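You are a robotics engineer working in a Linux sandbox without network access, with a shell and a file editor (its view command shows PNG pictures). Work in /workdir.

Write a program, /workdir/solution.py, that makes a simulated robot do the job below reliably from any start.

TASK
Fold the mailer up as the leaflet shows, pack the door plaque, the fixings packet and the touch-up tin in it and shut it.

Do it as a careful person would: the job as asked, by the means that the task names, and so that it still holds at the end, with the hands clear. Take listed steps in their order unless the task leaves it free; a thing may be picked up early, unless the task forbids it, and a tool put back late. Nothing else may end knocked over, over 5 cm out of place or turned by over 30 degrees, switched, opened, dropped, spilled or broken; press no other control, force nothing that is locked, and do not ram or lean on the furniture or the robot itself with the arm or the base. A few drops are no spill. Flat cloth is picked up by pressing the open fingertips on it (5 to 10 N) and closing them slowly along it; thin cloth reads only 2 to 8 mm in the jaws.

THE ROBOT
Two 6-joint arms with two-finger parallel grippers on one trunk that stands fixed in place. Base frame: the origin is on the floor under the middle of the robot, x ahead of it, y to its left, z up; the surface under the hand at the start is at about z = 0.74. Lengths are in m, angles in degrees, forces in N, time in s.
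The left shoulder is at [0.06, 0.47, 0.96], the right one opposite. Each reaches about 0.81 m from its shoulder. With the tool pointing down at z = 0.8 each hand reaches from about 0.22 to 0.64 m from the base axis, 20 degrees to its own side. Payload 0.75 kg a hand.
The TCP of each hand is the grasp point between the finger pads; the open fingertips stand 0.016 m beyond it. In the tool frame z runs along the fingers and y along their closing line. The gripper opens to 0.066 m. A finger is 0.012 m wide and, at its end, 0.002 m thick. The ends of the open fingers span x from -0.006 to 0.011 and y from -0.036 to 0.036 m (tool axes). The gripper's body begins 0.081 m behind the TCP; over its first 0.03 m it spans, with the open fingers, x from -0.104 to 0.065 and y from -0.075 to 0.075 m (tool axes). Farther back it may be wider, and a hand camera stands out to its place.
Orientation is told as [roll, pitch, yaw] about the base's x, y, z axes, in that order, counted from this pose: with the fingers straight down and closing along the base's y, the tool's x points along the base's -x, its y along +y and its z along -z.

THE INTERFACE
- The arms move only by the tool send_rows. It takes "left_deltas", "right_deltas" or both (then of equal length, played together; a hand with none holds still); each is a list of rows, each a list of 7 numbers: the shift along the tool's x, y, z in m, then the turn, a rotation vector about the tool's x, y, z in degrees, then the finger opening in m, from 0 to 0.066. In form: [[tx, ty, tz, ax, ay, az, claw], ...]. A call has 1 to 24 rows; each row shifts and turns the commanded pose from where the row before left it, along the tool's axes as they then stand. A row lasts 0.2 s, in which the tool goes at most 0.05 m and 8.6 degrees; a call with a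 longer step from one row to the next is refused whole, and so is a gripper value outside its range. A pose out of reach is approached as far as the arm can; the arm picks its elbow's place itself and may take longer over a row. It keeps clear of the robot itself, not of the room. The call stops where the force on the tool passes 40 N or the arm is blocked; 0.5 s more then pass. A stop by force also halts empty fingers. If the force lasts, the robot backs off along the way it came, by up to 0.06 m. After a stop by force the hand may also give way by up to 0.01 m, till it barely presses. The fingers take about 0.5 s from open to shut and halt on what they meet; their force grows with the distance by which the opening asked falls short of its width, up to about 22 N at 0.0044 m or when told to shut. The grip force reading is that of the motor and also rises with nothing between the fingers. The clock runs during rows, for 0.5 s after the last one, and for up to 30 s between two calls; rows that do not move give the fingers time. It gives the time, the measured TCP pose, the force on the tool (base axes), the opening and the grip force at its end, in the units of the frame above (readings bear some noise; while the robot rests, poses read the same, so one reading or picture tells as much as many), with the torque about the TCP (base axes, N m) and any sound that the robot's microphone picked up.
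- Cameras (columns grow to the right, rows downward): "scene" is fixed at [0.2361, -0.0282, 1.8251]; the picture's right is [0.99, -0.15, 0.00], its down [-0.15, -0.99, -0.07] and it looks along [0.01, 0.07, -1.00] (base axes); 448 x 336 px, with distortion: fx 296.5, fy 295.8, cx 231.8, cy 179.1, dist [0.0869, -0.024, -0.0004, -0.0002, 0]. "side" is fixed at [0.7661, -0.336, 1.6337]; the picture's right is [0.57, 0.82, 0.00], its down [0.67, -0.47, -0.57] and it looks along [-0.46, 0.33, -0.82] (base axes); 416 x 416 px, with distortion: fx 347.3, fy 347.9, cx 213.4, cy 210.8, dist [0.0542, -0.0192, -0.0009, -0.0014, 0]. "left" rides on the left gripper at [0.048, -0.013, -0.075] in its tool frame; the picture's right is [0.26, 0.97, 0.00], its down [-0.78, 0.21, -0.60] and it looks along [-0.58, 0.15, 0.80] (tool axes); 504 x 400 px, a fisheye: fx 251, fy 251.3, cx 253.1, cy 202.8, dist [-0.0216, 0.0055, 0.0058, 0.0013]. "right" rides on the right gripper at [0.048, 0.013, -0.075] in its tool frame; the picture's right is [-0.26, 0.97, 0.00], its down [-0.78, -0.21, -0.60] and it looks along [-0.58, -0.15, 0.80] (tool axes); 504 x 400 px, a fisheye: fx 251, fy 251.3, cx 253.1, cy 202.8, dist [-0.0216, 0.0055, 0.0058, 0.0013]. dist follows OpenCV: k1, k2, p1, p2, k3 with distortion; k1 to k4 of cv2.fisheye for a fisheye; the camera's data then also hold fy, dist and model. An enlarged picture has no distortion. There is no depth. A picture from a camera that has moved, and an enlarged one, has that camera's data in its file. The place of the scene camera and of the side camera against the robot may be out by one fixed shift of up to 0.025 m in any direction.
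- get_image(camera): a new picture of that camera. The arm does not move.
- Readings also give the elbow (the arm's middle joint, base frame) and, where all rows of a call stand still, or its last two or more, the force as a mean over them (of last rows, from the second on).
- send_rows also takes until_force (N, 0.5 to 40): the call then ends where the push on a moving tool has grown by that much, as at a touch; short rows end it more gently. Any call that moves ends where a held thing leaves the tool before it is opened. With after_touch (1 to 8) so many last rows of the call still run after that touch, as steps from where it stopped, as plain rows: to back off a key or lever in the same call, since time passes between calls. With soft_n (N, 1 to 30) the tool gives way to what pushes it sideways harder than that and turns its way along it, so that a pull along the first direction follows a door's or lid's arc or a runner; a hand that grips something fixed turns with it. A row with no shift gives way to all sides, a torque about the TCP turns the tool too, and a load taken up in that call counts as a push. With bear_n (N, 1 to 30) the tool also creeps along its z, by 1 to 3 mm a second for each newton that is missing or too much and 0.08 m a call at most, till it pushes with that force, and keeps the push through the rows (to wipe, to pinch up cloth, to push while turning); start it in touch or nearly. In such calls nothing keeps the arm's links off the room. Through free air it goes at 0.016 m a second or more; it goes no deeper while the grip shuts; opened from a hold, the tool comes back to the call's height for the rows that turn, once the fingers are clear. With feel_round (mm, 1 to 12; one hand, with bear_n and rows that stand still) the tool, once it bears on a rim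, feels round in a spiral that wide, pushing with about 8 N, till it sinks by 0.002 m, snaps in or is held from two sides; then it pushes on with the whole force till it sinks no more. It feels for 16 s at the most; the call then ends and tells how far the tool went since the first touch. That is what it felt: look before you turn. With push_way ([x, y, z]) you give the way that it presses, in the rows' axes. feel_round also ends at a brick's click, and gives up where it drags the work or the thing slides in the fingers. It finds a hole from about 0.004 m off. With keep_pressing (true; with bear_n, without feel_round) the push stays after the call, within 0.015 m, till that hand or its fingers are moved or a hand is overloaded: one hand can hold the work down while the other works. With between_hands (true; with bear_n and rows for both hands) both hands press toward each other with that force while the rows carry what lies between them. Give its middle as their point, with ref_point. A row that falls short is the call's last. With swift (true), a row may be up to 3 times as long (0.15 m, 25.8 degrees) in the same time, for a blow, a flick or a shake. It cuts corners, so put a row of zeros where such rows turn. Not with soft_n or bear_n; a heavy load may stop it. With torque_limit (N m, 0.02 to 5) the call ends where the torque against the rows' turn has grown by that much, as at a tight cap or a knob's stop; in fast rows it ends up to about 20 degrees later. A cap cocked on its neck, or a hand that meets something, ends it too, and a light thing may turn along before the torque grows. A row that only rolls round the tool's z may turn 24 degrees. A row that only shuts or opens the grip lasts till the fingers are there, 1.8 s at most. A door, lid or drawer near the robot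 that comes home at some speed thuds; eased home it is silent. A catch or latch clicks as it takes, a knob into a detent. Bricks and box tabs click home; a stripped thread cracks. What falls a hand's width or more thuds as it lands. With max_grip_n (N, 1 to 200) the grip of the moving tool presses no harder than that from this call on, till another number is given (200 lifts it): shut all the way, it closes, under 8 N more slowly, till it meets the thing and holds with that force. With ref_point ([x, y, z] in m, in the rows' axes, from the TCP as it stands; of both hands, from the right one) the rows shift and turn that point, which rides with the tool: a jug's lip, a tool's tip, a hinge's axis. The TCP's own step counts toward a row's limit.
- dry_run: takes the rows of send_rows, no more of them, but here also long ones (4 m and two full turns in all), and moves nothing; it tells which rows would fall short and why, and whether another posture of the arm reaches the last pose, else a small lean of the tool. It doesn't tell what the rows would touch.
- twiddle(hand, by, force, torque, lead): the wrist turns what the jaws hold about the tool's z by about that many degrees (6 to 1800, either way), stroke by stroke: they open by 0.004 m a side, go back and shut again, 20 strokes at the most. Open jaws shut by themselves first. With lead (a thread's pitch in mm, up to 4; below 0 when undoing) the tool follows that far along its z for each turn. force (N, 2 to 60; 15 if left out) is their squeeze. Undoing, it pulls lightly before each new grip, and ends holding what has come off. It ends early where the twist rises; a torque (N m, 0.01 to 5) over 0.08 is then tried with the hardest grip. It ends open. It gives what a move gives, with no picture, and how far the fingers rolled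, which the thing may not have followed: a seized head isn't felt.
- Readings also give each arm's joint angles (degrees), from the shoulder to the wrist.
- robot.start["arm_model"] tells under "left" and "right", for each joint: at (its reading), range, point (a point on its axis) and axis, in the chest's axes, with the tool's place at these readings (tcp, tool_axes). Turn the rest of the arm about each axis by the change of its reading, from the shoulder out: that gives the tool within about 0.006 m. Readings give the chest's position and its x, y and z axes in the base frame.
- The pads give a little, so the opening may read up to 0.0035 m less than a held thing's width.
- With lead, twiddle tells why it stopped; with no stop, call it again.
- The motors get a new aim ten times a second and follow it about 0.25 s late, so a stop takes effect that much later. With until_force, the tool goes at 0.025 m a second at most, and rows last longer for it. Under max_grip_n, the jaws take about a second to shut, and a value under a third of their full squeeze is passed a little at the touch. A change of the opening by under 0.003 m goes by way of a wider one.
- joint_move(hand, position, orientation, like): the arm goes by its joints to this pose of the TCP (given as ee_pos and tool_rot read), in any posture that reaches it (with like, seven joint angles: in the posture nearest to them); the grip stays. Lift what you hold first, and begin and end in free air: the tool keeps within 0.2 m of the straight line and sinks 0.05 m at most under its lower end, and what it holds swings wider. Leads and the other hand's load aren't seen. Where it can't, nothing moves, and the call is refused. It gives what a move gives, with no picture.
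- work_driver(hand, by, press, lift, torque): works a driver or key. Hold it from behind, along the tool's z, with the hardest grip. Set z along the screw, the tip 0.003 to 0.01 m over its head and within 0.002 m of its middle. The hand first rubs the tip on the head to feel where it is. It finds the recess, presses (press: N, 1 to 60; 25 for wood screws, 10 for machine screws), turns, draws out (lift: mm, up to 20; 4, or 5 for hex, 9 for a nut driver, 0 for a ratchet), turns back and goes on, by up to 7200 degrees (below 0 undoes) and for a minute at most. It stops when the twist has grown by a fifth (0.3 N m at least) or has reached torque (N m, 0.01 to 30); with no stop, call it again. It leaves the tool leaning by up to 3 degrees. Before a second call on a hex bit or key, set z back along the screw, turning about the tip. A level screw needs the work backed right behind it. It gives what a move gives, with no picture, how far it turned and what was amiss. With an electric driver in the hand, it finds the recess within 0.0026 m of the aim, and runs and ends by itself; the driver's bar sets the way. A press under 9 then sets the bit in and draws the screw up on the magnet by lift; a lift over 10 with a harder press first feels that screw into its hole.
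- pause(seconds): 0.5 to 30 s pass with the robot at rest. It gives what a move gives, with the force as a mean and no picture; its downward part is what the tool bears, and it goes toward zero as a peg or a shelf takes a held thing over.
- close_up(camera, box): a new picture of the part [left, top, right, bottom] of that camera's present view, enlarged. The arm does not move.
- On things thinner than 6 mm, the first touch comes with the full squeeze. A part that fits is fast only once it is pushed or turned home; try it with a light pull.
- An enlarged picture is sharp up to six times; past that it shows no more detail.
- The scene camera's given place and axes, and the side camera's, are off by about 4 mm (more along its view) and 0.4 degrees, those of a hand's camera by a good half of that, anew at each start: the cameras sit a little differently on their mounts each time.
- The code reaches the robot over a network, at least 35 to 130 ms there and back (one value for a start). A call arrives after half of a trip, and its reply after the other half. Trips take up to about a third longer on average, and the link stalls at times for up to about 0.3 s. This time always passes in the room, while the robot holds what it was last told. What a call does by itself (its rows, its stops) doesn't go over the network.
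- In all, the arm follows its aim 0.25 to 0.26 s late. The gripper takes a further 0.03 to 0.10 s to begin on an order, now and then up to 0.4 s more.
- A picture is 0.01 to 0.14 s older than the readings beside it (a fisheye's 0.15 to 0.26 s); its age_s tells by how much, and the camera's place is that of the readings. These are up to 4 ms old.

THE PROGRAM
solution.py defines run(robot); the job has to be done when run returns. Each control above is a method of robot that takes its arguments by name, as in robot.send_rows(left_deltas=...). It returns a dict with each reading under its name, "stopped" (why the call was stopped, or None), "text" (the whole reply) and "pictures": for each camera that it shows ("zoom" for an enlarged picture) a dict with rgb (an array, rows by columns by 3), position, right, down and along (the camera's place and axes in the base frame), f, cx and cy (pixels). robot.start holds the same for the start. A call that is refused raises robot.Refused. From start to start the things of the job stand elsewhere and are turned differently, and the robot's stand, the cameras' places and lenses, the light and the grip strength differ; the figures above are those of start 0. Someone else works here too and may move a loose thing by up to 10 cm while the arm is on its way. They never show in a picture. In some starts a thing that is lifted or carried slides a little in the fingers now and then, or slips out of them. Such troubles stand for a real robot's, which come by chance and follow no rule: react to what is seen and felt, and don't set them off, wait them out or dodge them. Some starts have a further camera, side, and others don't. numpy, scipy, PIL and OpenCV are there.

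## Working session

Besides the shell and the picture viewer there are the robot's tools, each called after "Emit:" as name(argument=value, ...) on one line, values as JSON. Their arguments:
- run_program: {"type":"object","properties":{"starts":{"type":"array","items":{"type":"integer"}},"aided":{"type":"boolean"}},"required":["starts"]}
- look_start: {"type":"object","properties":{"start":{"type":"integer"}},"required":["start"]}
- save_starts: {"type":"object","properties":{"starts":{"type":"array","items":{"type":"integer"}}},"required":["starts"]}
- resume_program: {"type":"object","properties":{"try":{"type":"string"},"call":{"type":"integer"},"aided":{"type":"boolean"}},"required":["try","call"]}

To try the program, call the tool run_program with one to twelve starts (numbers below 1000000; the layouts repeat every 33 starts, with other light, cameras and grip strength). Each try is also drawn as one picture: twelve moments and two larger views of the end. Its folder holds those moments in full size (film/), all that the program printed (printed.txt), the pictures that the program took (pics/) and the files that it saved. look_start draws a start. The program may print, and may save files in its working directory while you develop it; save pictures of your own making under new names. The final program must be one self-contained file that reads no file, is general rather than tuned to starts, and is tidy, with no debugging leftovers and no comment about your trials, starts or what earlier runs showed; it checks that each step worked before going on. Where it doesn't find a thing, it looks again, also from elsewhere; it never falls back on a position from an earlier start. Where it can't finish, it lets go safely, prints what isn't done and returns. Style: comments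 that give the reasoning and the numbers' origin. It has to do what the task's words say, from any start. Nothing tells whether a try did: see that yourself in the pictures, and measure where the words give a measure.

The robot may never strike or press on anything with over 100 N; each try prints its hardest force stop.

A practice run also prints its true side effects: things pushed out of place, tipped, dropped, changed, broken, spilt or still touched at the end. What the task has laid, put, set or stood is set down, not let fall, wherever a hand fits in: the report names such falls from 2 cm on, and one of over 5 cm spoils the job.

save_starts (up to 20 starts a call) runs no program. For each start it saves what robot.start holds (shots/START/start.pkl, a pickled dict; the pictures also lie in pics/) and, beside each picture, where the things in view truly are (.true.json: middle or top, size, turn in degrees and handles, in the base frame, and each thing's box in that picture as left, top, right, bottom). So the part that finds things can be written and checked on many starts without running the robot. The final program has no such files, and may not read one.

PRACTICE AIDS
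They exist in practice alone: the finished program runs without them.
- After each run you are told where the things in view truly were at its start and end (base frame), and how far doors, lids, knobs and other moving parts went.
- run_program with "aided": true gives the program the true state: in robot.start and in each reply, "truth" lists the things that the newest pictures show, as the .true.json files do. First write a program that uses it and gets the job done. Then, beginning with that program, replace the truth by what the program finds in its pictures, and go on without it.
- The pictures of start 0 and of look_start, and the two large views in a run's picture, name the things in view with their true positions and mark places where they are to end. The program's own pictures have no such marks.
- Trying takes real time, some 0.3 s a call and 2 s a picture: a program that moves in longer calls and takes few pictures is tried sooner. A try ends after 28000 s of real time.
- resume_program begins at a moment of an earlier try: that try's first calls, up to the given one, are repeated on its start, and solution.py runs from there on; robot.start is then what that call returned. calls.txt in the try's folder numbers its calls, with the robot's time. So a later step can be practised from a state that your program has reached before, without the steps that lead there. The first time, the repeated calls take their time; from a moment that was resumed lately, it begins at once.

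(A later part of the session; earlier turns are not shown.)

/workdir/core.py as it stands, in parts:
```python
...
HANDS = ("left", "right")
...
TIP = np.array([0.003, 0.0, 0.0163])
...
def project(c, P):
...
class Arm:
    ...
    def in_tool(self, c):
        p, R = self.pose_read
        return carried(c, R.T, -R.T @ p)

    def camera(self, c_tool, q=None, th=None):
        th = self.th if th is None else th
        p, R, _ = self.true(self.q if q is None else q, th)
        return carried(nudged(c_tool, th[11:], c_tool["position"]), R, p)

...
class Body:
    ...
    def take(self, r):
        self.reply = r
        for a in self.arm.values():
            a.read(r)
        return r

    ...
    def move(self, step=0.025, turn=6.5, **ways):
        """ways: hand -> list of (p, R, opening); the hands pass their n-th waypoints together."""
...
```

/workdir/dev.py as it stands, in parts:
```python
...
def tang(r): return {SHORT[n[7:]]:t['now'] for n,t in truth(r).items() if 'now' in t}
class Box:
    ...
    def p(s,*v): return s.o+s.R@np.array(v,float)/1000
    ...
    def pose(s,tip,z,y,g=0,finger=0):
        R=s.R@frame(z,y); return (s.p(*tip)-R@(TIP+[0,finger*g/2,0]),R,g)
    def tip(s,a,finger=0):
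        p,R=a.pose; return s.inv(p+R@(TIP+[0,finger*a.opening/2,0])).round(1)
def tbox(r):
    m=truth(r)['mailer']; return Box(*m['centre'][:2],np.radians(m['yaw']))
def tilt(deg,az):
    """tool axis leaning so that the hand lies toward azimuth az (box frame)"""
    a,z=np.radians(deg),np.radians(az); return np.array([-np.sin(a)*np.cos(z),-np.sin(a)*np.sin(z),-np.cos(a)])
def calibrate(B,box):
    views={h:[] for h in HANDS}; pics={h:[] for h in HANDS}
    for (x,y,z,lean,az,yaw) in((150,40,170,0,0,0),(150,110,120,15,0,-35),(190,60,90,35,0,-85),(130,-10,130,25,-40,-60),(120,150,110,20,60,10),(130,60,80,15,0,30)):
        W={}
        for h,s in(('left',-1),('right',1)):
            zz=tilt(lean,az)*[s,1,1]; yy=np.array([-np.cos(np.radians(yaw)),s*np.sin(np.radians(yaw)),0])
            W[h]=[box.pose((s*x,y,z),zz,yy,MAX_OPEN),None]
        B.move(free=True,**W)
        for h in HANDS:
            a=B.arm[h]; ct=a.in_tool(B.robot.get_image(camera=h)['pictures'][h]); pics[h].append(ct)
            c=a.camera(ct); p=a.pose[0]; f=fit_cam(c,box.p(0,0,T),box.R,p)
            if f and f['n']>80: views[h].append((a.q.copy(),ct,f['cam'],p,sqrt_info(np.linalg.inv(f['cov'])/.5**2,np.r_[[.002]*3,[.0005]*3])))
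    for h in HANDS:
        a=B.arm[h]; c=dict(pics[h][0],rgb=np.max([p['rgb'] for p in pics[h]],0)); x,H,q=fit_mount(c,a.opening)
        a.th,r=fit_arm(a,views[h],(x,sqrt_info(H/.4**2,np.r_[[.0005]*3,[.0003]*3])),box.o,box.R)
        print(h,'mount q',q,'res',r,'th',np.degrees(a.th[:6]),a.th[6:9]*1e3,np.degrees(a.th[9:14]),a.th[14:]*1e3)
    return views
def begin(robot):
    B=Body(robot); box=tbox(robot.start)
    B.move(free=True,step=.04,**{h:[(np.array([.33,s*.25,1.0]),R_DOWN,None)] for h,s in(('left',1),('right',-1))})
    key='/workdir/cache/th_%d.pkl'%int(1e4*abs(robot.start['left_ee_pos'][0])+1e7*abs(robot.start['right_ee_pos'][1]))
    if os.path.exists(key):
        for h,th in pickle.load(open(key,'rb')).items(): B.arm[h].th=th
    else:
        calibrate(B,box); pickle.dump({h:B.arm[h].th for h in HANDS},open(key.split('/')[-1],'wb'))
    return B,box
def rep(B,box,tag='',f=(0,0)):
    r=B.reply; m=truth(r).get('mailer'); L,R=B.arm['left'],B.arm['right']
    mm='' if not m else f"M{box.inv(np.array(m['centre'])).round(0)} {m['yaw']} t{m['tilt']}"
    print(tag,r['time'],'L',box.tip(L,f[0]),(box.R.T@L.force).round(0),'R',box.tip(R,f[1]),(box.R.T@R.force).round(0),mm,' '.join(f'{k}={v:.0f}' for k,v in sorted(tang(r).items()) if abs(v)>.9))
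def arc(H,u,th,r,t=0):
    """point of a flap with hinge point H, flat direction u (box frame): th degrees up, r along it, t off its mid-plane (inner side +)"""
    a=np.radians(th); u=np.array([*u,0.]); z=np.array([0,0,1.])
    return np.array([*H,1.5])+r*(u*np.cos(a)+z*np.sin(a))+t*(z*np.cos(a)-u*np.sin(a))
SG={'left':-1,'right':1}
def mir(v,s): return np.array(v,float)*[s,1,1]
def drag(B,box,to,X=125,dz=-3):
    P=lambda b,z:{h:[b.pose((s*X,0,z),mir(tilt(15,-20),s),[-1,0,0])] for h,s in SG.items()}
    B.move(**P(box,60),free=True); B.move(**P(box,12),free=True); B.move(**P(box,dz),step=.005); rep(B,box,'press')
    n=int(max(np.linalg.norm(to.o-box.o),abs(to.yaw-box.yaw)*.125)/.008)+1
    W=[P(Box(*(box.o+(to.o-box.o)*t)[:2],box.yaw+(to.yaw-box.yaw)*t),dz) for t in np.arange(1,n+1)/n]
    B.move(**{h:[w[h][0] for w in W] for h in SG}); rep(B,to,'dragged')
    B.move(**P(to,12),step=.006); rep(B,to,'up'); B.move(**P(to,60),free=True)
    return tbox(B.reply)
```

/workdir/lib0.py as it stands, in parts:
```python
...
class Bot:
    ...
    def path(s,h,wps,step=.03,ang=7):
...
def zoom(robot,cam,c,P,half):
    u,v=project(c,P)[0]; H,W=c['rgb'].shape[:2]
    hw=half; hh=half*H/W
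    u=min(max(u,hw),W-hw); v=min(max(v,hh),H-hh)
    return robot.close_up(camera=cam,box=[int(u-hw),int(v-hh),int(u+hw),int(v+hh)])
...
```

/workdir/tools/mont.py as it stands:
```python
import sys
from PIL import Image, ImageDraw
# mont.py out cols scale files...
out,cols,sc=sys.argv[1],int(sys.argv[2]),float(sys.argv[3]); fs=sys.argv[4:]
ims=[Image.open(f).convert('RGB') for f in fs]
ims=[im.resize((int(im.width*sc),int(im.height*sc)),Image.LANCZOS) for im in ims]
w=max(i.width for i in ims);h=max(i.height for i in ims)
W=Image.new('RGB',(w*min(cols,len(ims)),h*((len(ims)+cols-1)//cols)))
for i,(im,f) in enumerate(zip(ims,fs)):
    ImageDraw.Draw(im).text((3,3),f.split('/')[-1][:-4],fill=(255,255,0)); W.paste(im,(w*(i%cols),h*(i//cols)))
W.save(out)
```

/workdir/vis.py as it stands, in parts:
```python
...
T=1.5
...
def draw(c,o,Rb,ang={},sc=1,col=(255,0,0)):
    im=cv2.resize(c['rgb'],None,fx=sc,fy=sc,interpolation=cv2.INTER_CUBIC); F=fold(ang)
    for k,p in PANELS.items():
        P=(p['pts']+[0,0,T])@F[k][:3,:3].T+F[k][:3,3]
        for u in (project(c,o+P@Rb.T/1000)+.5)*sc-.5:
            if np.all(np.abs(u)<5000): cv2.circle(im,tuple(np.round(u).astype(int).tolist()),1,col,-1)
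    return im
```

Emit:
run_program(starts=[27], aided=true)

```text
start 27: the program ran to its end; ended at 54 s after 29 calls; force stops 0; side effects: none; picture: runs/015_start27/film.png
truly, at the start (base frame, m): mailer middle [0.324, -0.002, 0.741], turned -87.0 degrees; door plaque middle [0.3, 0.336, 0.748], turned 127.0 degrees; mailer inside top [0.328, -0.002, 0.743], turned -87.0 degrees; fixings packet middle [0.381, -0.291, 0.748], turned 132.0 degrees; touch-up tin middle [0.486, -0.314, 0.748], turned -162.0 degrees; mailer left back ear middle [0.403, 0.116, 0.741], turned to 0.0 degrees (shut 90.0, open 0.0); mailer left lid wing middle [0.49, 0.112, 0.741], turned to 0.0 degrees (shut 90.0, open 0.0); mailer left outer wall middle [0.317, 0.124, 0.741], turned to -0.0 degrees (shut 90.0, open 0.0); mailer left wall top middle [0.316, 0.16, 0.741], turned to 0.0 degrees (shut 90.0, open 0.0); mailer back wall middle [0.41, 0.002, 0.741], turned to -0.0 degrees (shut 90.0, open 0.0); mailer left inner wall middle [0.314, 0.195, 0.741], turned to 0.0 degrees (shut 90.0, open 0.0); mailer lid middle [0.495, 0.006, 0.741], turned to -0.0 degrees (shut 90.0, open 0.0); mailer left front ear middle [0.233, 0.107, 0.741], turned to -0.0 degrees (shut 90.0, open 0.0); mailer tuck flap middle [0.576, 0.011, 0.741], turned to -0.0 degrees (shut 90.0, open 0.0); mailer front wall middle [0.238, -0.006, 0.741], turned to 0.0 degrees (shut 90.0, open 0.0); mailer right back ear middle [0.414, -0.111, 0.741], turned to 0.0 degrees (shut 90.0, open 0.0)
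truly, at the end (base frame, m): mailer middle [0.325, 0.0, 0.742], turned -87.0 degrees; door plaque middle [0.3, 0.336, 0.748], turned 127.0 degrees; mailer inside top [0.329, 0.0, 0.743], turned -87.0 degrees; fixings packet middle [0.381, -0.291, 0.748], turned 132.0 degrees; touch-up tin middle [0.486, -0.314, 0.748], turned -162.0 degrees; mailer right outer wall middle [0.332, -0.126, 0.742], turned to 0.0 degrees (shut 90.0, open 0.0); mailer left outer wall middle [0.318, 0.126, 0.742], turned to 0.0 degrees (shut 90.0, open 0.0); mailer right wall top middle [0.334, -0.162, 0.742], turned to 0.4 degrees (shut 90.0, open 0.0); mailer left wall top middle [0.316, 0.161, 0.742], turned to 0.5 degrees (shut 90.0, open 0.0); mailer right front ear middle [0.246, -0.119, 0.742], turned to 0.1 degrees (shut 90.0, open 0.0); mailer left front ear middle [0.233, 0.108, 0.742], turned to 0.0 degrees (shut 90.0, open 0.0); mailer right inner wall middle [0.336, -0.197, 0.742], turned to 0.0 degrees (shut 90.0, open 0.0); mailer right back ear middle [0.416, -0.109, 0.742], turned to 0.1 degrees (shut 90.0, open 0.0); mailer left inner wall middle [0.314, 0.196, 0.742], turned to -0.0 degrees (shut 90.0, open 0.0); mailer left back ear middle [0.403, 0.118, 0.742], turned to 0.1 degrees (shut 90.0, open 0.0); mailer front wall middle [0.239, -0.005, 0.742], turned to 0.1 degrees (shut 90.0, open 0.0)
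truly, parts that move: mailer left back ear turns from 90 (shut) to 0 (open) degrees: 0 at the start, 0 to 0.1 on the way, 0.1 at the end; mailer left lid wing turns from 90 (shut) to 0 (open) degrees: 0 at the start, 0 to 0 on the way, 0 at the end; mailer left outer wall turns from 90 (shut) to 0 (open) degrees: -0 at the start, -0 to -0 on the way, 0 at the end; mailer left wall top turns from 90 (shut) to 0 (open) degrees: 0 at the start, 0 to 0.5 on the way, 0.5 at the end; mailer back wall turns from 90 (shut) to 0 (open) degrees: -0 at the start, -0 to -0 on the way, -0 at the end; mailer left inner wall turns from 90 (shut) to 0 (open) degrees: 0 at the start, 0 to 0 on the way, -0 at the end; mailer lid turns from 90 (shut) to 0 (open) degrees: -0 at the start, -0 to -0 on the way, 0 at the end; mailer left front ear turns from 90 (shut) to 0 (open) degrees: -0 at the start, -0 to -0 on the way, 0 at the end
press 6.0 L [-124.4   -0.5    3.3] [-8. -4. 17.] R [124.6  -0.1   3.9] [ 7. -6. 21.] M[0. 0. 1.] -87.0 t0 
dragged 7.7 L [-120.5    1.8    3.7] [11.  6. -4.] R [122.4  -0.4   3.9] [  8. -17.  15.] M[ 3. -2.  1.] -77.0 t0 
up 8.9 L [-125.     0.7   13.7] [ 10.   6. -11.] R [124.8   2.3  13. ] [-5.  8. -8.] M[ 4. -1.  2.] -77.0 t0 
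press 12.9 L [-123.7    0.6    3.1] [-5. -4. 19.] R [125.3   0.5   3.7] [  7. -10.  21.] M[-1.  0.  1.] -77.0 t0 
dragged 14.6 L [-123.7    6.2    3.5] [-12.  -6.  12.] R [123.5   6.8   4.3] [-7. 11. -1.] M[-2. 14.  2.] -86.0 t0 
up 16.0 L [-121.9    1.    13.9] [  3.   3. -10.] R [126.6  -0.9  10.4] [ -6.   6. -10.] M[-1. 10.  2.] -87.0 t0 
 21.6 L [-85.2 234.6   5.5] [ -8. -12.   7.] R [ 85.7 236.4   6.9] [  9. -15.   5.] M[0. 0. 2.] -87.0 t0 
down 22.6 L [-83.1 236.7   2.9] [-11. -15.  10.] R [ 83.7 237.3   3.1] [ 12. -18.   9.] M[0. 0. 2.] -87.0 t0 
in 23.8 L [-77.7 238.5   3. ] [-15. -18.  12.] R [ 79.  239.2   3.1] [ 14. -19.   7.] M[ 1. -0.  1.] -87.0 t0 
10 25.8 L [-74.1 232.   33.3] [ 10.  16. -10.] R [ 74.9 232.8  29.5] [-10.  19.  -9.] M[ 1. -0.  2.] -87.0 t0 
30 27.2 L [-74.6 210.5  92.7] [11. 16. -7.] R [ 76.1 210.9  89.1] [-10.  17.  -6.] M[ 1. -0.  2.] -87.0 t0 
60 29.1 L [-74.5 144.7 160.8] [11. 14. -3.] R [ 73.9 146.8 157.6] [-10.  15.  -2.] M[ 1. -0.  2.] -87.0 t0 
90 30.9 L [-75.6  53.8 186.4] [12. 13. -1.] R [ 76.3  55.3 183.2] [-10.  12.  -1.] M[ 1. -0.  2.] -87.0 t0 
110 32.3 L [-75.9  -7.1 175.3] [13. 10. -2.] R [ 74.2  -7.9 171.1] [-11.   9.  -2.] M[ 1. -0.  2.] -87.0 t0 
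off 33.4 L [-95.6  -8.  175.9] [13.  9. -2.] R [ 94.7  -7.4 172.2] [-11.   9.  -2.] M[ 1. -0.  2.] -87.0 t0 
  wait 54.0 L [-97.3  -8.3 177.5] [ 6.  3. -3.] R [ 96.5  -7.7 173.6] [-4.  4. -2.] M[ 1. -0.  2.] -87.0 t0
```

```bash
cd /workdir; sed -i 's/X=125,dz=-3/X=125,dz=-6/' dev.py; cat > solution.py <<'EOF'
import sys; sys.path.insert(0,'/workdir')
from dev import *
def run(robot):
    B,box=begin(robot); sd=robot.start['pictures']['side']
    box=drag(B,box,Box(.368,0,np.radians(-90)))
    g=.04; f=(0,1)
    L=lambda h:box.pose((-5,35,h),tilt(30,170),[-1,0,0])
    R=lambda p,l=8:box.pose(p,tilt(l,-90),[0,-1,0],g,1)
    A=lambda th,r,t=0:R(arc((25,-54),(0,-1),th,r,t),8+th/3)
    A2=lambda th,r,t=0:R(arc((65,-54),(0,-1),th,r,t),30)
    B.move(left=[L(60),L(30)],right=[R((25,-125,80)),R((25,-125,30))],free=True); robot.get_image(camera='scene'); robot.get_image(camera='side')
    B.move(left=[L(10)],right=[R((25,-124,8))],step=.01,free=True); rep(B,box,'',f)
    B.move(left=[L(-5)],right=[R((25,-123,0))],step=.005); rep(B,box,'down',f)
    B.move(right=[A(0,61)],step=.003); rep(B,box,'in',f)
    B.move(right=[A(t,61) for t in range(3,21,3)]); rep(B,box,'20',f)
    B.move(right=[A(t,61) for t in range(25,46,5)]); rep(B,box,'45',f); zoom(robot,'side',sd,box.p(0,-60,30),70)
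    B.move(right=[A(45,72)],step=.005); rep(B,box,'off',f)
    B.move(right=[A(25,72),R((65,-122,18),15)]); rep(B,box,'low',f)
    B.move(right=[R((65,-110,18),15),R((65,-90,25),30)],step=.008); rep(B,box,'under',f)
    for th in(70,90,105,120):
        B.move(right=[A2(th,45,-1.5)],step=.008); rep(B,box,th,f)
        B.move(right=[A2(th-30,45,-1.5)],step=.008); rep(B,box,'  back',f)
        if th==105:
            B.take(robot.pause(seconds=15)); rep(B,box,'  wait',f)
    zoom(robot,'side',sd,box.p(0,-60,30),70)
    # without holding
    B.move(left=[L(100),box.pose((-150,35,120),tilt(25,160),[-1,0,0])]); rep(B,box,'free',f)
    B.move(right=[A2(135,50,-1.5)],step=.008); rep(B,box,135,f)
    B.move(right=[A2(90,50,-1.5)],step=.008); rep(B,box,'  back',f)
    B.take(robot.pause(seconds=30)); rep(B,box,'  wait',f)
    robot.get_image(camera='scene')
EOF
```

```text
(no output)
```

Emit:
run_program(starts=[27], aided=true)

```text
start 27: the program ran to its end; ended at 88 s after 34 calls; force stops 0; side effects: none; picture: runs/016_start27/film.png
truly, at the start (base frame, m): mailer middle [0.324, -0.002, 0.741], turned -87.0 degrees; door plaque middle [0.3, 0.336, 0.748], turned 127.0 degrees; mailer inside top [0.328, -0.002, 0.743], turned -87.0 degrees; fixings packet middle [0.381, -0.291, 0.748], turned 132.0 degrees; touch-up tin middle [0.486, -0.314, 0.748], turned -162.0 degrees; mailer left back ear middle [0.403, 0.116, 0.741], turned to 0.0 degrees (shut 90.0, open 0.0); mailer left lid wing middle [0.49, 0.112, 0.741], turned to 0.0 degrees (shut 90.0, open 0.0); mailer left outer wall middle [0.317, 0.124, 0.741], turned to -0.0 degrees (shut 90.0, open 0.0); mailer left wall top middle [0.316, 0.16, 0.741], turned to 0.0 degrees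 (shut 90.0, open 0.0); mailer back wall middle [0.41, 0.002, 0.741], turned to -0.0 degrees (shut 90.0, open 0.0); mailer left inner wall middle [0.314, 0.195, 0.741], turned to 0.0 degrees (shut 90.0, open 0.0); mailer lid middle [0.495, 0.006, 0.741], turned to -0.0 degrees (shut 90.0, open 0.0); mailer left front ear middle [0.233, 0.107, 0.741], turned to -0.0 degrees (shut 90.0, open 0.0); mailer tuck flap middle [0.576, 0.011, 0.741], turned to -0.0 degrees (shut 90.0, open 0.0); mailer front wall middle [0.238, -0.006, 0.741], turned to 0.0 degrees (shut 90.0, open 0.0); mailer right back ear middle [0.414, -0.111, 0.741], turned to 0.0 degrees (shut 90.0, open 0.0)
truly, at the end (base frame, m): mailer middle [0.366, -0.004, 0.742], turned -89.0 degrees; door plaque middle [0.3, 0.336, 0.748], turned 127.0 degrees; mailer inside top [0.37, -0.004, 0.743], turned -89.0 degrees; fixings packet middle [0.381, -0.291, 0.748], turned 132.0 degrees; touch-up tin middle [0.486, -0.314, 0.748], turned -162.0 degrees; mailer right front ear middle [0.283, -0.119, 0.742], turned to 0.1 degrees (shut 90.0, open 0.0); mailer front wall middle [0.28, -0.005, 0.742], turned to 0.1 degrees (shut 90.0, open 0.0); mailer right outer wall middle [0.368, -0.13, 0.742], turned to 0.0 degrees (shut 90.0, open 0.0); mailer left wall top middle [0.364, 0.158, 0.742], turned to 0.9 degrees (shut 90.0, open 0.0); mailer right wall top middle [0.368, -0.165, 0.742], turned to 0.9 degrees (shut 90.0, open 0.0); mailer left inner wall middle [0.363, 0.193, 0.742], turned to -0.0 degrees (shut 90.0, open 0.0); mailer left outer wall middle [0.364, 0.122, 0.742], turned to -0.0 degrees (shut 90.0, open 0.0); mailer left back ear middle [0.449, 0.111, 0.742], turned to 0.1 degrees (shut 90.0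, open 0.0); mailer right back ear middle [0.453, -0.116, 0.742], turned to 0.1 degrees (shut 90.0, open 0.0); mailer right inner wall middle [0.369, -0.201, 0.742], turned to -0.0 degrees (shut 90.0, open 0.0); mailer back wall middle [0.453, -0.002, 0.742], turned to 0.0 degrees (shut 90.0, open 0.0)
truly, parts that move: mailer left back ear turns from 90 (shut) to 0 (open) degrees: 0 at the start, 0 to 0.1 on the way, 0.1 at the end; mailer left lid wing turns from 90 (shut) to 0 (open) degrees: 0 at the start, 0 to 0 on the way, 0 at the end; mailer left outer wall turns from 90 (shut) to 0 (open) degrees: -0 at the start, -0.1 to -0 on the way, -0 at the end; mailer left wall top turns from 90 (shut) to 0 (open) degrees: 0 at the start, 0 to 1 on the way, 0.9 at the end; mailer back wall turns from 90 (shut) to 0 (open) degrees: -0 at the start, -0 to -0 on the way, 0 at the end; mailer left inner wall turns from 90 (shut) to 0 (open) degrees: 0 at the start, 0 to 0 on the way, -0 at the end; mailer lid turns from 90 (shut) to 0 (open) degrees: -0 at the start, -0 to -0 on the way, -0 at the end; mailer left front ear turns from 90 (shut) to 0 (open) degrees: -0 at the start, -0 to 0.1 on the way, 0.1 at the end
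grees)"]
down 16.8 L [-2.6 36.3  4.2] [-10. -10.  13.] R [  27.8 -123.2   13.8] [ 2. -1.  4.] M[3. 2. 1.] -89.0 t0 
   >> 17.6 ["right hand out of reach, approached as far as the arm can: row 1 (row 1: the arm would meet the robot's body; short by 0.006 m and 1.0 degrees)"]
in 17.6 L [-2.5 36.4  4.2] [-12. -12.  14.] R [  28.3 -123.7   12.3] [ 7. -3.  4.] M[3. 2. 1.] -89.0 t0 
20 19.4 L [-2.2 36.6  4.2] [-13. -12.  13.] R [  25.2 -112.9   17.4] [-14.   6.  -8.] M[3. 2. 1.] -89.0 t0 
45 21.0 L [-2.1 36.7  4.2] [-10. -10.  13.] R [ 26.  -97.7  41.3] [-13.   6.  -8.] M[3. 2. 1.] -89.0 t0 
off 22.3 L [-2.1 37.1  4.4] [-10.  -9.  13.] R [  25.4 -105.6   48.5] [-14.   7.  -7.] M[4. 2. 1.] -89.0 t0 
low 23.7 L [-1.9 37.1  4.5] [-9. -9. 13.] R [  60.9 -121.5   21.6] [-14.   4.  -2.] M[4. 2. 1.] -89.0 t0 topR=1
   >> 24.5 ["right hand out of reach, approached as far as the arm can: row 1 (row 1: the arm would meet the robot's body; short by 0.006 m and 1.0 degrees)"]
under 24.5 L [-1.9 37.2  4.4] [-9. -8. 14.] R [  62.6 -120.2   20.8] [ 3. -4.  5.] M[4. 2. 1.] -89.0 t0 topR=1
70 26.5 L [-1.8 37.3  4.4] [-4. -3. 12.] R [ 67.4 -69.1  39.3] [-13.   4.  -7.] M[4. 2. 1.] -89.0 t0 topR=1
  back 27.8 L [-1.7 37.3  4.4] [-4. -3. 12.] R [ 66.8 -84.5  27.4] [-3.  1.  5.] M[4. 2. 1.] -89.0 t0 topR=1
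90 29.4 L [-1.6 37.3  4.4] [-4. -3. 12.] R [ 67.  -51.3  43.5] [ 2. -1. -8.] M[4. 2. 1.] -89.0 t0 topR=1
  back 30.6 L [-1.6 37.3  4.4] [-4. -3. 13.] R [ 65.9 -72.5  38.2] [-13.   5.  -7.] M[4. 2. 1.] -89.0 t0 topR=1
105 32.1 L [-1.6 37.3  4.4] [-5. -3. 12.] R [ 66.7 -41.7  41.5] [11. -6.  4.] M[4. 2. 1.] -89.0 t0 topR=1
  back 33.3 L [-1.6 37.3  4.4] [-4. -2. 12.] R [ 65.4 -62.3  42.4] [-13.   6.  -7.] M[4. 2. 1.] -89.0 t0 topR=1
  wait 48.9 L [-1.1 37.4  4.3] [-4. -2. 12.] R [ 67.2 -63.1  44.6] [-6.  3. -5.] M[4. 2. 1.] -89.0 t0 topR=1
120 50.5 L [-1.1 37.4  4.3] [-3. -2. 12.] R [ 66.7 -30.5  38.6] [10. -6.  4.] M[4. 2. 1.] -89.0 t0 topR=1
  back 51.7 L [-1.1 37.4  4.3] [-3. -2. 12.] R [ 65.9 -51.   46. ] [-12.   7.  -8.] M[4. 2. 1.] -89.0 t0 topR=1
free 54.4 L [-152.1   30.5  108.6] [ 9. 14. -6.] R [ 66.3 -51.3  46.3] [-12.   5.  -7.] M[3. 1. 2.] -89.0 t0 
135 56.0 L [-153.3   30.1  108.9] [ 9. 13. -6.] R [ 67.4 -16.5  35.3] [12. -7.  5.] M[3. 1. 2.] -89.0 t0 
  back 57.6 L [-153.5   29.9  109. ] [ 8. 12. -5.] R [ 66.3 -51.6  49.7] [-12.   5.  -8.] M[3. 1. 2.] -89.0 t0 
  wait 88.2 L [-154.5   29.4  112.9] [ 2.  3. -3.] R [ 66.5 -52.2  53.9] [-5.  2. -3.] M[3. 1. 2.] -89.0 t0
```

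```bash
cd /workdir; cat > solution.py <<'EOF'
import sys; sys.path.insert(0,'/workdir')
from dev import *
def run(robot):
    B,box=begin(robot); sd=robot.start['pictures']['side']; f=(0,0)
    box=drag(B,box,Box(.305,0,np.radians(-90)))
    def both(x,pts,l=18): return {h:[box.pose((s*x,p[1],p[2]),mir(tilt(l,-10),s),[-1,0,0]) for p in pts] for h,s in SG.items()}
    A=lambda th,r=180:arc((0,54),(0,1),th,r)
    B.move(**both(90,[(0,234,60),(0,234,30)]),free=True); robot.get_image(camera='scene'); robot.get_image(camera='side')
    B.move(**both(88,[(0,234,8)]),step=.01,free=True); rep(B,box,'',f)
    B.move(**both(85,[(0,234,-1)]),step=.005); rep(B,box,'down',f)
    B.move(**both(76,[(0,234,0)]),step=.003); rep(B,box,'in',f)
    B.move(**both(76,[A(t) for t in(1,2,3,5,7,10)])); rep(B,box,10,f)
    for a,b in((15,31),(35,61),(65,91),(95,111)):
        B.move(**both(76,[A(t) for t in range(a,b,5)])); rep(B,box,b-1,f)
        if b in(31,111): zoom(robot,'side',sd,box.p(0,60,80),110)
    B.move(**both(95,[A(110)]),step=.01); rep(B,box,'off',f)
    B.take(robot.pause(seconds=20)); rep(B,box,'  wait',f)
    zoom(robot,'side',sd,box.p(0,60,80),110)
EOF
```

```text
(no output)
```

Emit:
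run_program(starts=[27], aided=true)

```text
start 27: the program ran to its end; ended at 47 s after 23 calls; force stops 0; side effects: none; picture: runs/017_start27/film.png
truly, at the start (base frame, m): mailer middle [0.324, -0.002, 0.741], turned -87.0 degrees; door plaque middle [0.3, 0.336, 0.748], turned 127.0 degrees; mailer inside top [0.328, -0.002, 0.743], turned -87.0 degrees; fixings packet middle [0.381, -0.291, 0.748], turned 132.0 degrees; touch-up tin middle [0.486, -0.314, 0.748], turned -162.0 degrees; mailer left back ear middle [0.403, 0.116, 0.741], turned to 0.0 degrees (shut 90.0, open 0.0); mailer left lid wing middle [0.49, 0.112, 0.741], turned to 0.0 degrees (shut 90.0, open 0.0); mailer left outer wall middle [0.317, 0.124, 0.741], turned to -0.0 degrees (shut 90.0, open 0.0); mailer left wall top middle [0.316, 0.16, 0.741], turned to 0.0 degrees (shut 90.0, open 0.0); mailer back wall middle [0.41, 0.002, 0.741], turned to -0.0 degrees (shut 90.0, open 0.0); mailer left inner wall middle [0.314, 0.195, 0.741], turned to 0.0 degrees (shut 90.0, open 0.0); mailer lid middle [0.495, 0.006, 0.741], turned to -0.0 degrees (shut 90.0, open 0.0); mailer left front ear middle [0.233, 0.107, 0.741], turned to -0.0 degrees (shut 90.0, open 0.0); mailer tuck flap middle [0.576, 0.011, 0.741], turned to -0.0 degrees (shut 90.0, open 0.0); mailer front wall middle [0.238, -0.006, 0.741], turned to 0.0 degrees (shut 90.0, open 0.0); mailer right back ear middle [0.414, -0.111, 0.741], turned to 0.0 degrees (shut 90.0, open 0.0)
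truly, at the end (base frame, m): mailer middle [0.311, -0.002, 0.741], turned -89.0 degrees; door plaque middle [0.3, 0.336, 0.748], turned 127.0 degrees; mailer inside top [0.315, -0.002, 0.743], turned -89.0 degrees; fixings packet middle [0.381, -0.291, 0.748], turned 132.0 degrees; touch-up tin middle [0.486, -0.314, 0.748], turned -162.0 degrees; mailer right outer wall middle [0.313, -0.128, 0.742], turned to 0.0 degrees (shut 90.0, open 0.0); mailer left outer wall middle [0.309, 0.124, 0.741], turned to -0.0 degrees (shut 90.0, open 0.0); mailer right wall top middle [0.314, -0.164, 0.742], turned to 0.5 degrees (shut 90.0, open 0.0); mailer left wall top middle [0.309, 0.16, 0.742], turned to 0.6 degrees (shut 90.0, open 0.0); mailer right front ear middle [0.228, -0.117, 0.742], turned to 0.0 degrees (shut 90.0, open 0.0); mailer right back ear middle [0.398, -0.115, 0.742], turned to 0.0 degrees (shut 90.0, open 0.0); mailer left front ear middle [0.224, 0.11, 0.742], turned to 0.0 degrees (shut 90.0, open 0.0); mailer right inner wall middle [0.314, -0.199, 0.742], turned to -0.0 degrees (shut 90.0, open 0.0); mailer left back ear middle [0.395, 0.113, 0.742], turned to 0.0 degrees (shut 90.0, open 0.0); mailer left inner wall middle [0.308, 0.195, 0.742], turned to -0.0 degrees (shut 90.0, open 0.0); mailer front wall middle [0.225, -0.004, 0.742], turned to 0.1 degrees (shut 90.0, open 0.0)
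truly, parts that move: mailer left back ear turns from 90 (shut) to 0 (open) degrees: 0 at the start, 0 to 0 on the way, 0 at the end; mailer left lid wing turns from 90 (shut) to 0 (open) degrees: 0 at the start, 0 to 0 on the way, 0 at the end; mailer left outer wall turns from 90 (shut) to 0 (open) degrees: -0 at the start, -0.1 to -0 on the way, -0 at the end; mailer left wall top turns from 90 (shut) to 0 (open) degrees: 0 at the start, 0 to 0.6 on the way, 0.6 at the end; mailer back wall turns from 90 (shut) to 0 (open) degrees: -0 at the start, -0 to -0 on the way, 0 at the end; mailer left inner wall turns from 90 (shut) to 0 (open) degrees: 0 at the start, 0 to 0 on the way, -0 at the end; mailer lid turns from 90 (shut) to 0 (open) degrees: -0 at the start, -0 to -0 on the way, -0 at the end; mailer left front ear turns from 90 (shut) to 0 (open) degrees: -0 at the start, -0 to -0 on the way, 0 at the end
press 6.5 L [-125.6   -1.1    3.1] [-18. -11.  27.] R [124.6   0.1   3.7] [11. -9. 26.] M[0. 0. 1.] -87.0 t0 
dragged 7.7 L [-122.     7.7    3.9] [ 5. 11. -0.] R [124.8  11.5   4.4] [-3. 11.  2.] M[ 2. 12.  1.] -89.0 t0 
up 8.9 L [-124.9    0.8   12.9] [  6.   7. -11.] R [127.2   0.6  10.4] [-7.  6. -8.] M[2. 7. 2.] -89.0 t0 
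 14.5 L [-87.2 234.4   7.5] [-13. -20.   5.] R [ 86.7 235.6   7.4] [ 13. -19.   5.] M[0. 0. 2.] -89.0 t0 
down 15.5 L [-83.8 234.7   1.3] [-12. -15.   8.] R [ 82.9 236.4   1.5] [ 15. -22.   6.] M[0. 0. 2.] -89.0 t0 
in 16.9 L [-78.5 234.7   1.5] [-15. -23.   4.] R [ 76.6 234.9   1.5] [ 16. -22.   4.] M[0. 0. 1.] -89.0 t0 
10 18.7 L [-74.1 231.6  34.4] [16. 24. -7.] R [ 75.8 231.2  30.9] [-16.  24.  -8.] M[-0. -1.  1.] -89.0 t0 
30 20.1 L [-73.7 210.7  93.3] [15. 22. -4.] R [ 76.5 210.1  90.9] [-14.  21.  -3.] M[-0. -1.  1.] -89.0 t0 
60 22.0 L [-73.  145.6 159.4] [14. 19. -1.] R [ 74.4 144.8 157.3] [-14.  18.  -0.] M[-0. -1.  1.] -89.0 t0 
90 23.9 L [-73.1  56.6 185.3] [14. 14.  1.] R [ 75.4  56.  181.6] [-13.  13.  -1.] M[-0. -1.  1.] -89.0 t0 
110 25.5 L [-73.7  -7.2 174.8] [13. 10. -2.] R [ 75.9  -6.3 171.8] [-12.  10.  -1.] M[-0. -1.  1.] -89.0 t0 
off 26.5 L [-92.3  -6.6 175.3] [14. 10. -0.] R [ 94.3  -6.7 171.9] [-12.   8.  -2.] M[-0. -1.  1.] -89.0 t0 
  wait 47.2 L [-93.9  -6.7 176.9] [ 6.  4. -2.] R [ 95.7  -6.4 173.8] [-5.  4. -1.] M[-0. -1.  1.] -89.0 t0
```

```bash
cd /workdir; cat > solution.py <<'EOF'
import sys; sys.path.insert(0,'/workdir')
from dev import *
from PIL import Image
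def shot(B,box,h,name):
    a=B.arm[h]; c=a.camera(a.in_tool(B.robot.get_image(camera=h)['pictures'][h])); u=project(c,a.pose[0]+a.pose[1]@TIP)[0]
    z=B.robot.close_up(camera=h,box=[int(u[0]-70),int(u[1]-56),int(u[0]+70),int(u[1]+56)])['pictures']['zoom']
    Image.fromarray(draw(a.camera(a.in_tool(z)),box.o,box.R)).save(name+'.png')
def run(robot):
    B,box=begin(robot); sd=robot.start['pictures']['side']; f=(0,0)
    box=drag(B,box,Box(.30,0,np.radians(-90)))
    def both(x,pts,l=18): return {h:[box.pose((s*x,p[1],p[2]),mir(tilt(l,-10),s),[-1,0,0]) for p in pts] for h,s in SG.items()}
    A=lambda th,r=180:arc((0,54),(0,1),th,r)
    B.move(**both(90,[(0,234,60),(0,234,30)]),free=True)
    B.move(**both(88,[(0,234,8)]),step=.01,free=True); rep(B,box,'',f)
    B.move(**both(85,[(0,234,-1)]),step=.005); rep(B,box,'down',f)
    for h in HANDS: shot(B,box,h,'a'+h)
    for x in(81,78,75,72):
        B.move(**both(x,[(0,234,0)]),step=.003); rep(B,box,x,f)
    for h in HANDS: shot(B,box,h,'b'+h)
    B.move(**both(72,[A(t) for t in(.5,1,1.5,2,3)])); rep(B,box,3,f)
    for h in HANDS: shot(B,box,h,'c'+h)
    B.move(**both(72,[A(t) for t in(4,6,8,10)])); rep(B,box,10,f)
    for a,b in((15,31),(35,61),(65,91),(95,111)):
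        B.move(**both(72,[A(t) for t in range(a,b,5)])); rep(B,box,b-1,f)
        if b in(31,111): zoom(robot,'side',sd,box.p(0,60,80),110)
    B.move(**both(95,[A(110)]),step=.01); rep(B,box,'off',f)
    B.take(robot.pause(seconds=20)); rep(B,box,'  wait',f)
EOF
```

```text
(no output)
```

Emit:
run_program(starts=[27], aided=true)

```text
start 27: the program ran to its end; ended at 53 s after 36 calls; force stops 0; side effects: none; picture: runs/018_start27/film.png
truly, at the start (base frame, m): mailer middle [0.324, -0.002, 0.741], turned -87.0 degrees; door plaque middle [0.3, 0.336, 0.748], turned 127.0 degrees; mailer inside top [0.328, -0.002, 0.743], turned -87.0 degrees; fixings packet middle [0.381, -0.291, 0.748], turned 132.0 degrees; touch-up tin middle [0.486, -0.314, 0.748], turned -162.0 degrees; mailer left back ear middle [0.403, 0.116, 0.741], turned to 0.0 degrees (shut 90.0, open 0.0); mailer left lid wing middle [0.49, 0.112, 0.741], turned to 0.0 degrees (shut 90.0, open 0.0); mailer left outer wall middle [0.317, 0.124, 0.741], turned to -0.0 degrees (shut 90.0, open 0.0); mailer left wall top middle [0.316, 0.16, 0.741], turned to 0.0 degrees (shut 90.0, open 0.0); mailer back wall middle [0.41, 0.002, 0.741], turned to -0.0 degrees (shut 90.0, open 0.0); mailer left inner wall middle [0.314, 0.195, 0.741], turned to 0.0 degrees (shut 90.0, open 0.0); mailer lid middle [0.495, 0.006, 0.741], turned to -0.0 degrees (shut 90.0, open 0.0); mailer left front ear middle [0.233, 0.107, 0.741], turned to -0.0 degrees (shut 90.0, open 0.0); mailer tuck flap middle [0.576, 0.011, 0.741], turned to -0.0 degrees (shut 90.0, open 0.0); mailer front wall middle [0.238, -0.006, 0.741], turned to 0.0 degrees (shut 90.0, open 0.0); mailer right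 back ear middle [0.414, -0.111, 0.741], turned to 0.0 degrees (shut 90.0, open 0.0)
truly, at the end (base frame, m): mailer middle [0.307, -0.001, 0.742], turned -89.0 degrees; door plaque middle [0.3, 0.336, 0.748], turned 127.0 degrees; mailer inside top [0.311, -0.001, 0.743], turned -89.0 degrees; fixings packet middle [0.381, -0.291, 0.748], turned 132.0 degrees; touch-up tin middle [0.486, -0.314, 0.748], turned -162.0 degrees; mailer right outer wall middle [0.308, -0.127, 0.742], turned to 0.1 degrees (shut 90.0, open 0.0); mailer left outer wall middle [0.306, 0.125, 0.742], turned to -0.0 degrees (shut 90.0, open 0.0); mailer right wall top middle [0.309, -0.163, 0.742], turned to 0.6 degrees (shut 90.0, open 0.0); mailer left wall top middle [0.305, 0.161, 0.742], turned to 0.5 degrees (shut 90.0, open 0.0); mailer right front ear middle [0.223, -0.116, 0.742], turned to 0.3 degrees (shut 90.0, open 0.0); mailer left front ear middle [0.221, 0.112, 0.742], turned to 0.3 degrees (shut 90.0, open 0.0); mailer right back ear middle [0.393, -0.114, 0.742], turned to 0.1 degrees (shut 90.0, open 0.0); mailer right inner wall middle [0.309, -0.198, 0.742], turned to -0.0 degrees (shut 90.0, open 0.0); mailer left back ear middle [0.391, 0.113, 0.742], turned to 0.0 degrees (shut 90.0, open 0.0); mailer left inner wall middle [0.305, 0.196, 0.742], turned to -0.0 degrees (shut 90.0, open 0.0); mailer front wall middle [0.221, -0.002, 0.742], turned to 0.1 degrees (shut 90.0, open 0.0)
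truly, parts that move: mailer left back ear turns from 90 (shut) to 0 (open) degrees: 0 at the start, 0 to 0 on the way, 0 at the end; mailer left lid wing turns from 90 (shut) to 0 (open) degrees: 0 at the start, 0 to 0 on the way, 0 at the end; mailer left outer wall turns from 90 (shut) to 0 (open) degrees: -0 at the start, -0 to -0 on the way, -0 at the end; mailer left wall top turns from 90 (shut) to 0 (open) degrees: 0 at the start, 0 to 0.5 on the way, 0.5 at the end; mailer back wall turns from 90 (shut) to 0 (open) degrees: -0 at the start, -0 to -0 on the way, -0 at the end; mailer left inner wall turns from 90 (shut) to 0 (open) degrees: 0 at the start, 0 to 0 on the way, -0 at the end; mailer lid turns from 90 (shut) to 0 (open) degrees: -0 at the start, -0 to 0.1 on the way, 0.1 at the end; mailer left front ear turns from 90 (shut) to 0 (open) degrees: -0 at the start, -0 to 0.3 on the way, 0.3 at the end
press 6.2 L [-123.4    0.1    3. ] [-11.  -4.  26.] R [124.7   0.6   3.7] [ 9. -6. 28.] M[0. 0. 1.] -87.0 t0 
dragged 7.7 L [-122.     8.3    3.9] [ 6. 11.  1.] R [123.8  11.7   4.2] [-5. 11.  3.] M[ 1. 12.  1.] -89.0 t0 
up 8.8 L [-125.9   -0.1   12.9] [  8.   8. -11.] R [127.    0.2  10.2] [-8.  6. -8.] M[1. 6. 2.] -89.0 t0 
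 14.1 L [-86.3 235.3   9.4] [-13. -19.   5.] R [ 88.1 234.8   5.8] [ 14. -19.   6.] M[0. 0. 2.] -89.0 t0 
down 15.1 L [-83.4 235.1   1.3] [-15. -20.   6.] R [ 83.8 234.6   1.4] [ 15. -21.   8.] M[0. 0. 2.] -89.0 t0 
81 17.1 L [-81.7 234.6   1.5] [-16. -21.   6.] R [ 82.2 235.2   1.4] [ 3. -2.  5.] M[0. 0. 2.] -89.0 t0 
78 17.9 L [-79.8 234.5   1.2] [-16. -21.   5.] R [ 80.  234.7   1.3] [ 16. -22.   6.] M[0. 0. 2.] -89.0 t0 
75 18.7 L [-76.8 234.1   1.4] [-14. -21.   5.] R [ 77.4 235.7   1.6] [ 18. -22.   7.] M[0. 0. 1.] -89.0 t0 
72 19.5 L [-76.3 235.7   1.2] [-18. -22.   6.] R [ 77.2 236.8   1.5] [ 18. -20.   7.] M[0. 1. 1.] -89.0 t0 
3 22.0 L [-72.1 233.1   9.6] [14. 22. -8.] R [ 72.4 233.6   9.8] [-17.  25.  -6.] M[0. 1. 2.] -89.0 t0 
10 24.2 L [-71.2 230.7  31.6] [16. 23. -8.] R [ 71.5 232.2  32.2] [-17.  23.  -7.] M[0. 1. 2.] -89.0 t0 
30 25.7 L [-71.8 209.6  92.9] [13. 21. -5.] R [ 71.2 211.   91.5] [-15.  20.  -3.] M[0. 1. 2.] -89.0 t0 
60 27.6 L [-69.9 145.8 159.3] [15. 19. -0.] R [ 70.9 146.9 158.3] [-13.  18.  -1.] M[0. 1. 2.] -89.0 t0 
90 29.4 L [-70.7  56.2 183.9] [14. 14. -1.] R [ 70.6  54.9 181.9] [-12.  12.  -0.] M[0. 1. 2.] -89.0 t0 
110 30.8 L [-71.   -5.2 172.5] [14. 11. -1.] R [ 70.8  -4.2 172.4] [-13.  11.  -1.] M[0. 1. 2.] -89.0 t0 
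off 32.1 L [-94.   -6.8 173.4] [14.  9. -0.] R [ 93.5  -7.  171.7] [-12.   9.  -1.] M[0. 1. 2.] -89.0 t0 
  wait 52.6 L [-95.2  -6.3 175.6] [ 4.  2. -2.] R [ 95.   -6.9 173.5] [-6.  4. -3.] M[0. 1. 2.] -89.0 t0
```

```bash
cd /workdir; python3 tools/mont.py view/a.png 3 0.9 runs/018*/?left.png runs/018*/?right.png
```

```text
(no output)
```

View /workdir/view/a.png

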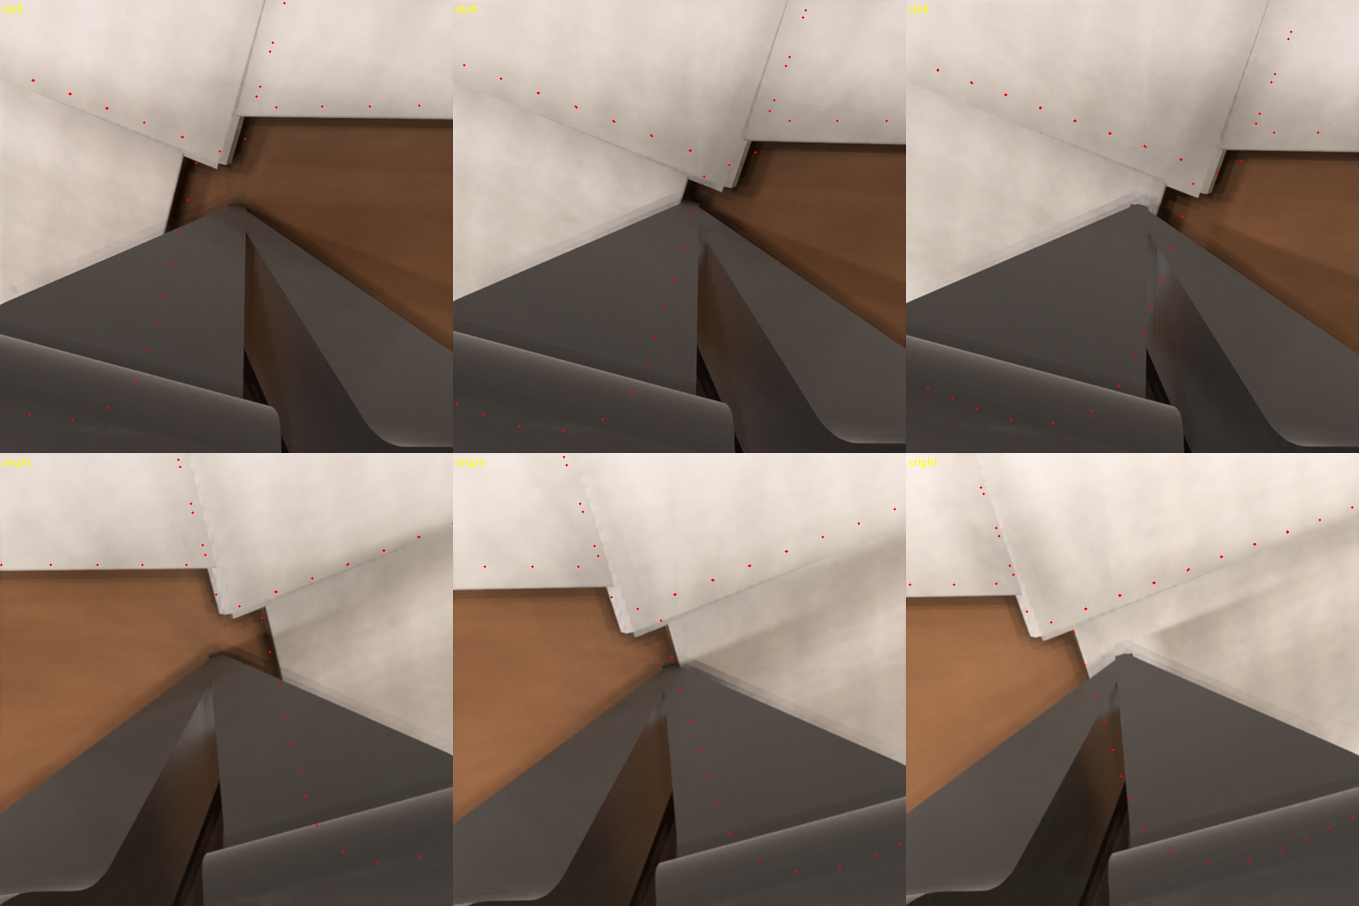

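```bash
cd /workdir; cat > solution.py <<'EOF'
import sys; sys.path.insert(0,'/workdir')
from dev import *
def run(robot):
    B,box=begin(robot)
    R=lambda h:[box.pose((0,0,h),tilt(20,-20),[-1,0,0])]
    B.move(left=[box.pose((-240,0,80),tilt(20,180),[-1,0,0])],right=R(60),free=True); B.move(right=R(10),free=True); B.move(right=R(-6),step=.005)
    robot.get_image(camera='scene'); robot.get_image(camera='side')
    for name,lean,y,g,fin,off,dx in(('closed',18,[-1,0,0],0,0,2.3,5),('closed',26,[-1,0,0],0,0,2,5),('inner',0,[-1,0,0],.045,1,0,5),('inner',15,[-1,0,0],.045,1,0,5),
            ('inner',15,[-1,0,0],.045,1,0,2.5),('inner',30,[-1,0,0],.045,1,0,2.5),('+x',12,[0,1,0],0,0,4.7,5),('-x',20,[0,-1,0],0,0,4.7,5),('-x',5,[0,-1,0],0,0,4.7,5)):
        box=tbox(B.reply); L=lambda x,h:[box.pose((-226.8-off-x,0,h),tilt(lean,180),y,g,fin)]
        h0=max(2,off)*np.sin(np.radians(lean))-1
        B.move(left=L(6,40),free=True); B.move(left=L(6,10),free=True); B.move(left=L(4,h0),step=.004); t0=box.tip(B.arm['left'],fin)
        B.move(left=L(-dx,h0),step=.003); t1=box.tip(B.arm['left'],fin); f1=B.arm['left'].force
        out=[]
        for h in(5,10):
            B.move(left=L(-dx,h),step=.003); a=tang(B.reply); c=np.radians(np.cumsum([a.get(k,0) for k in('outerL','topL','innerL')]))
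            out.append((box.tip(B.arm['left'],fin)[[0,2]].tolist(),round(float(np.sin(c)@[65,7,61.6]),1)))
        B.move(left=L(8,12),step=.005)
        print(name,lean,dx,t0[[0,2]],t1[[0,2]],(box.R.T@f1).round(0),out,{k:v for k,v in tang(B.reply).items() if abs(v)>.5})
EOF
```

```text
(no output)
```

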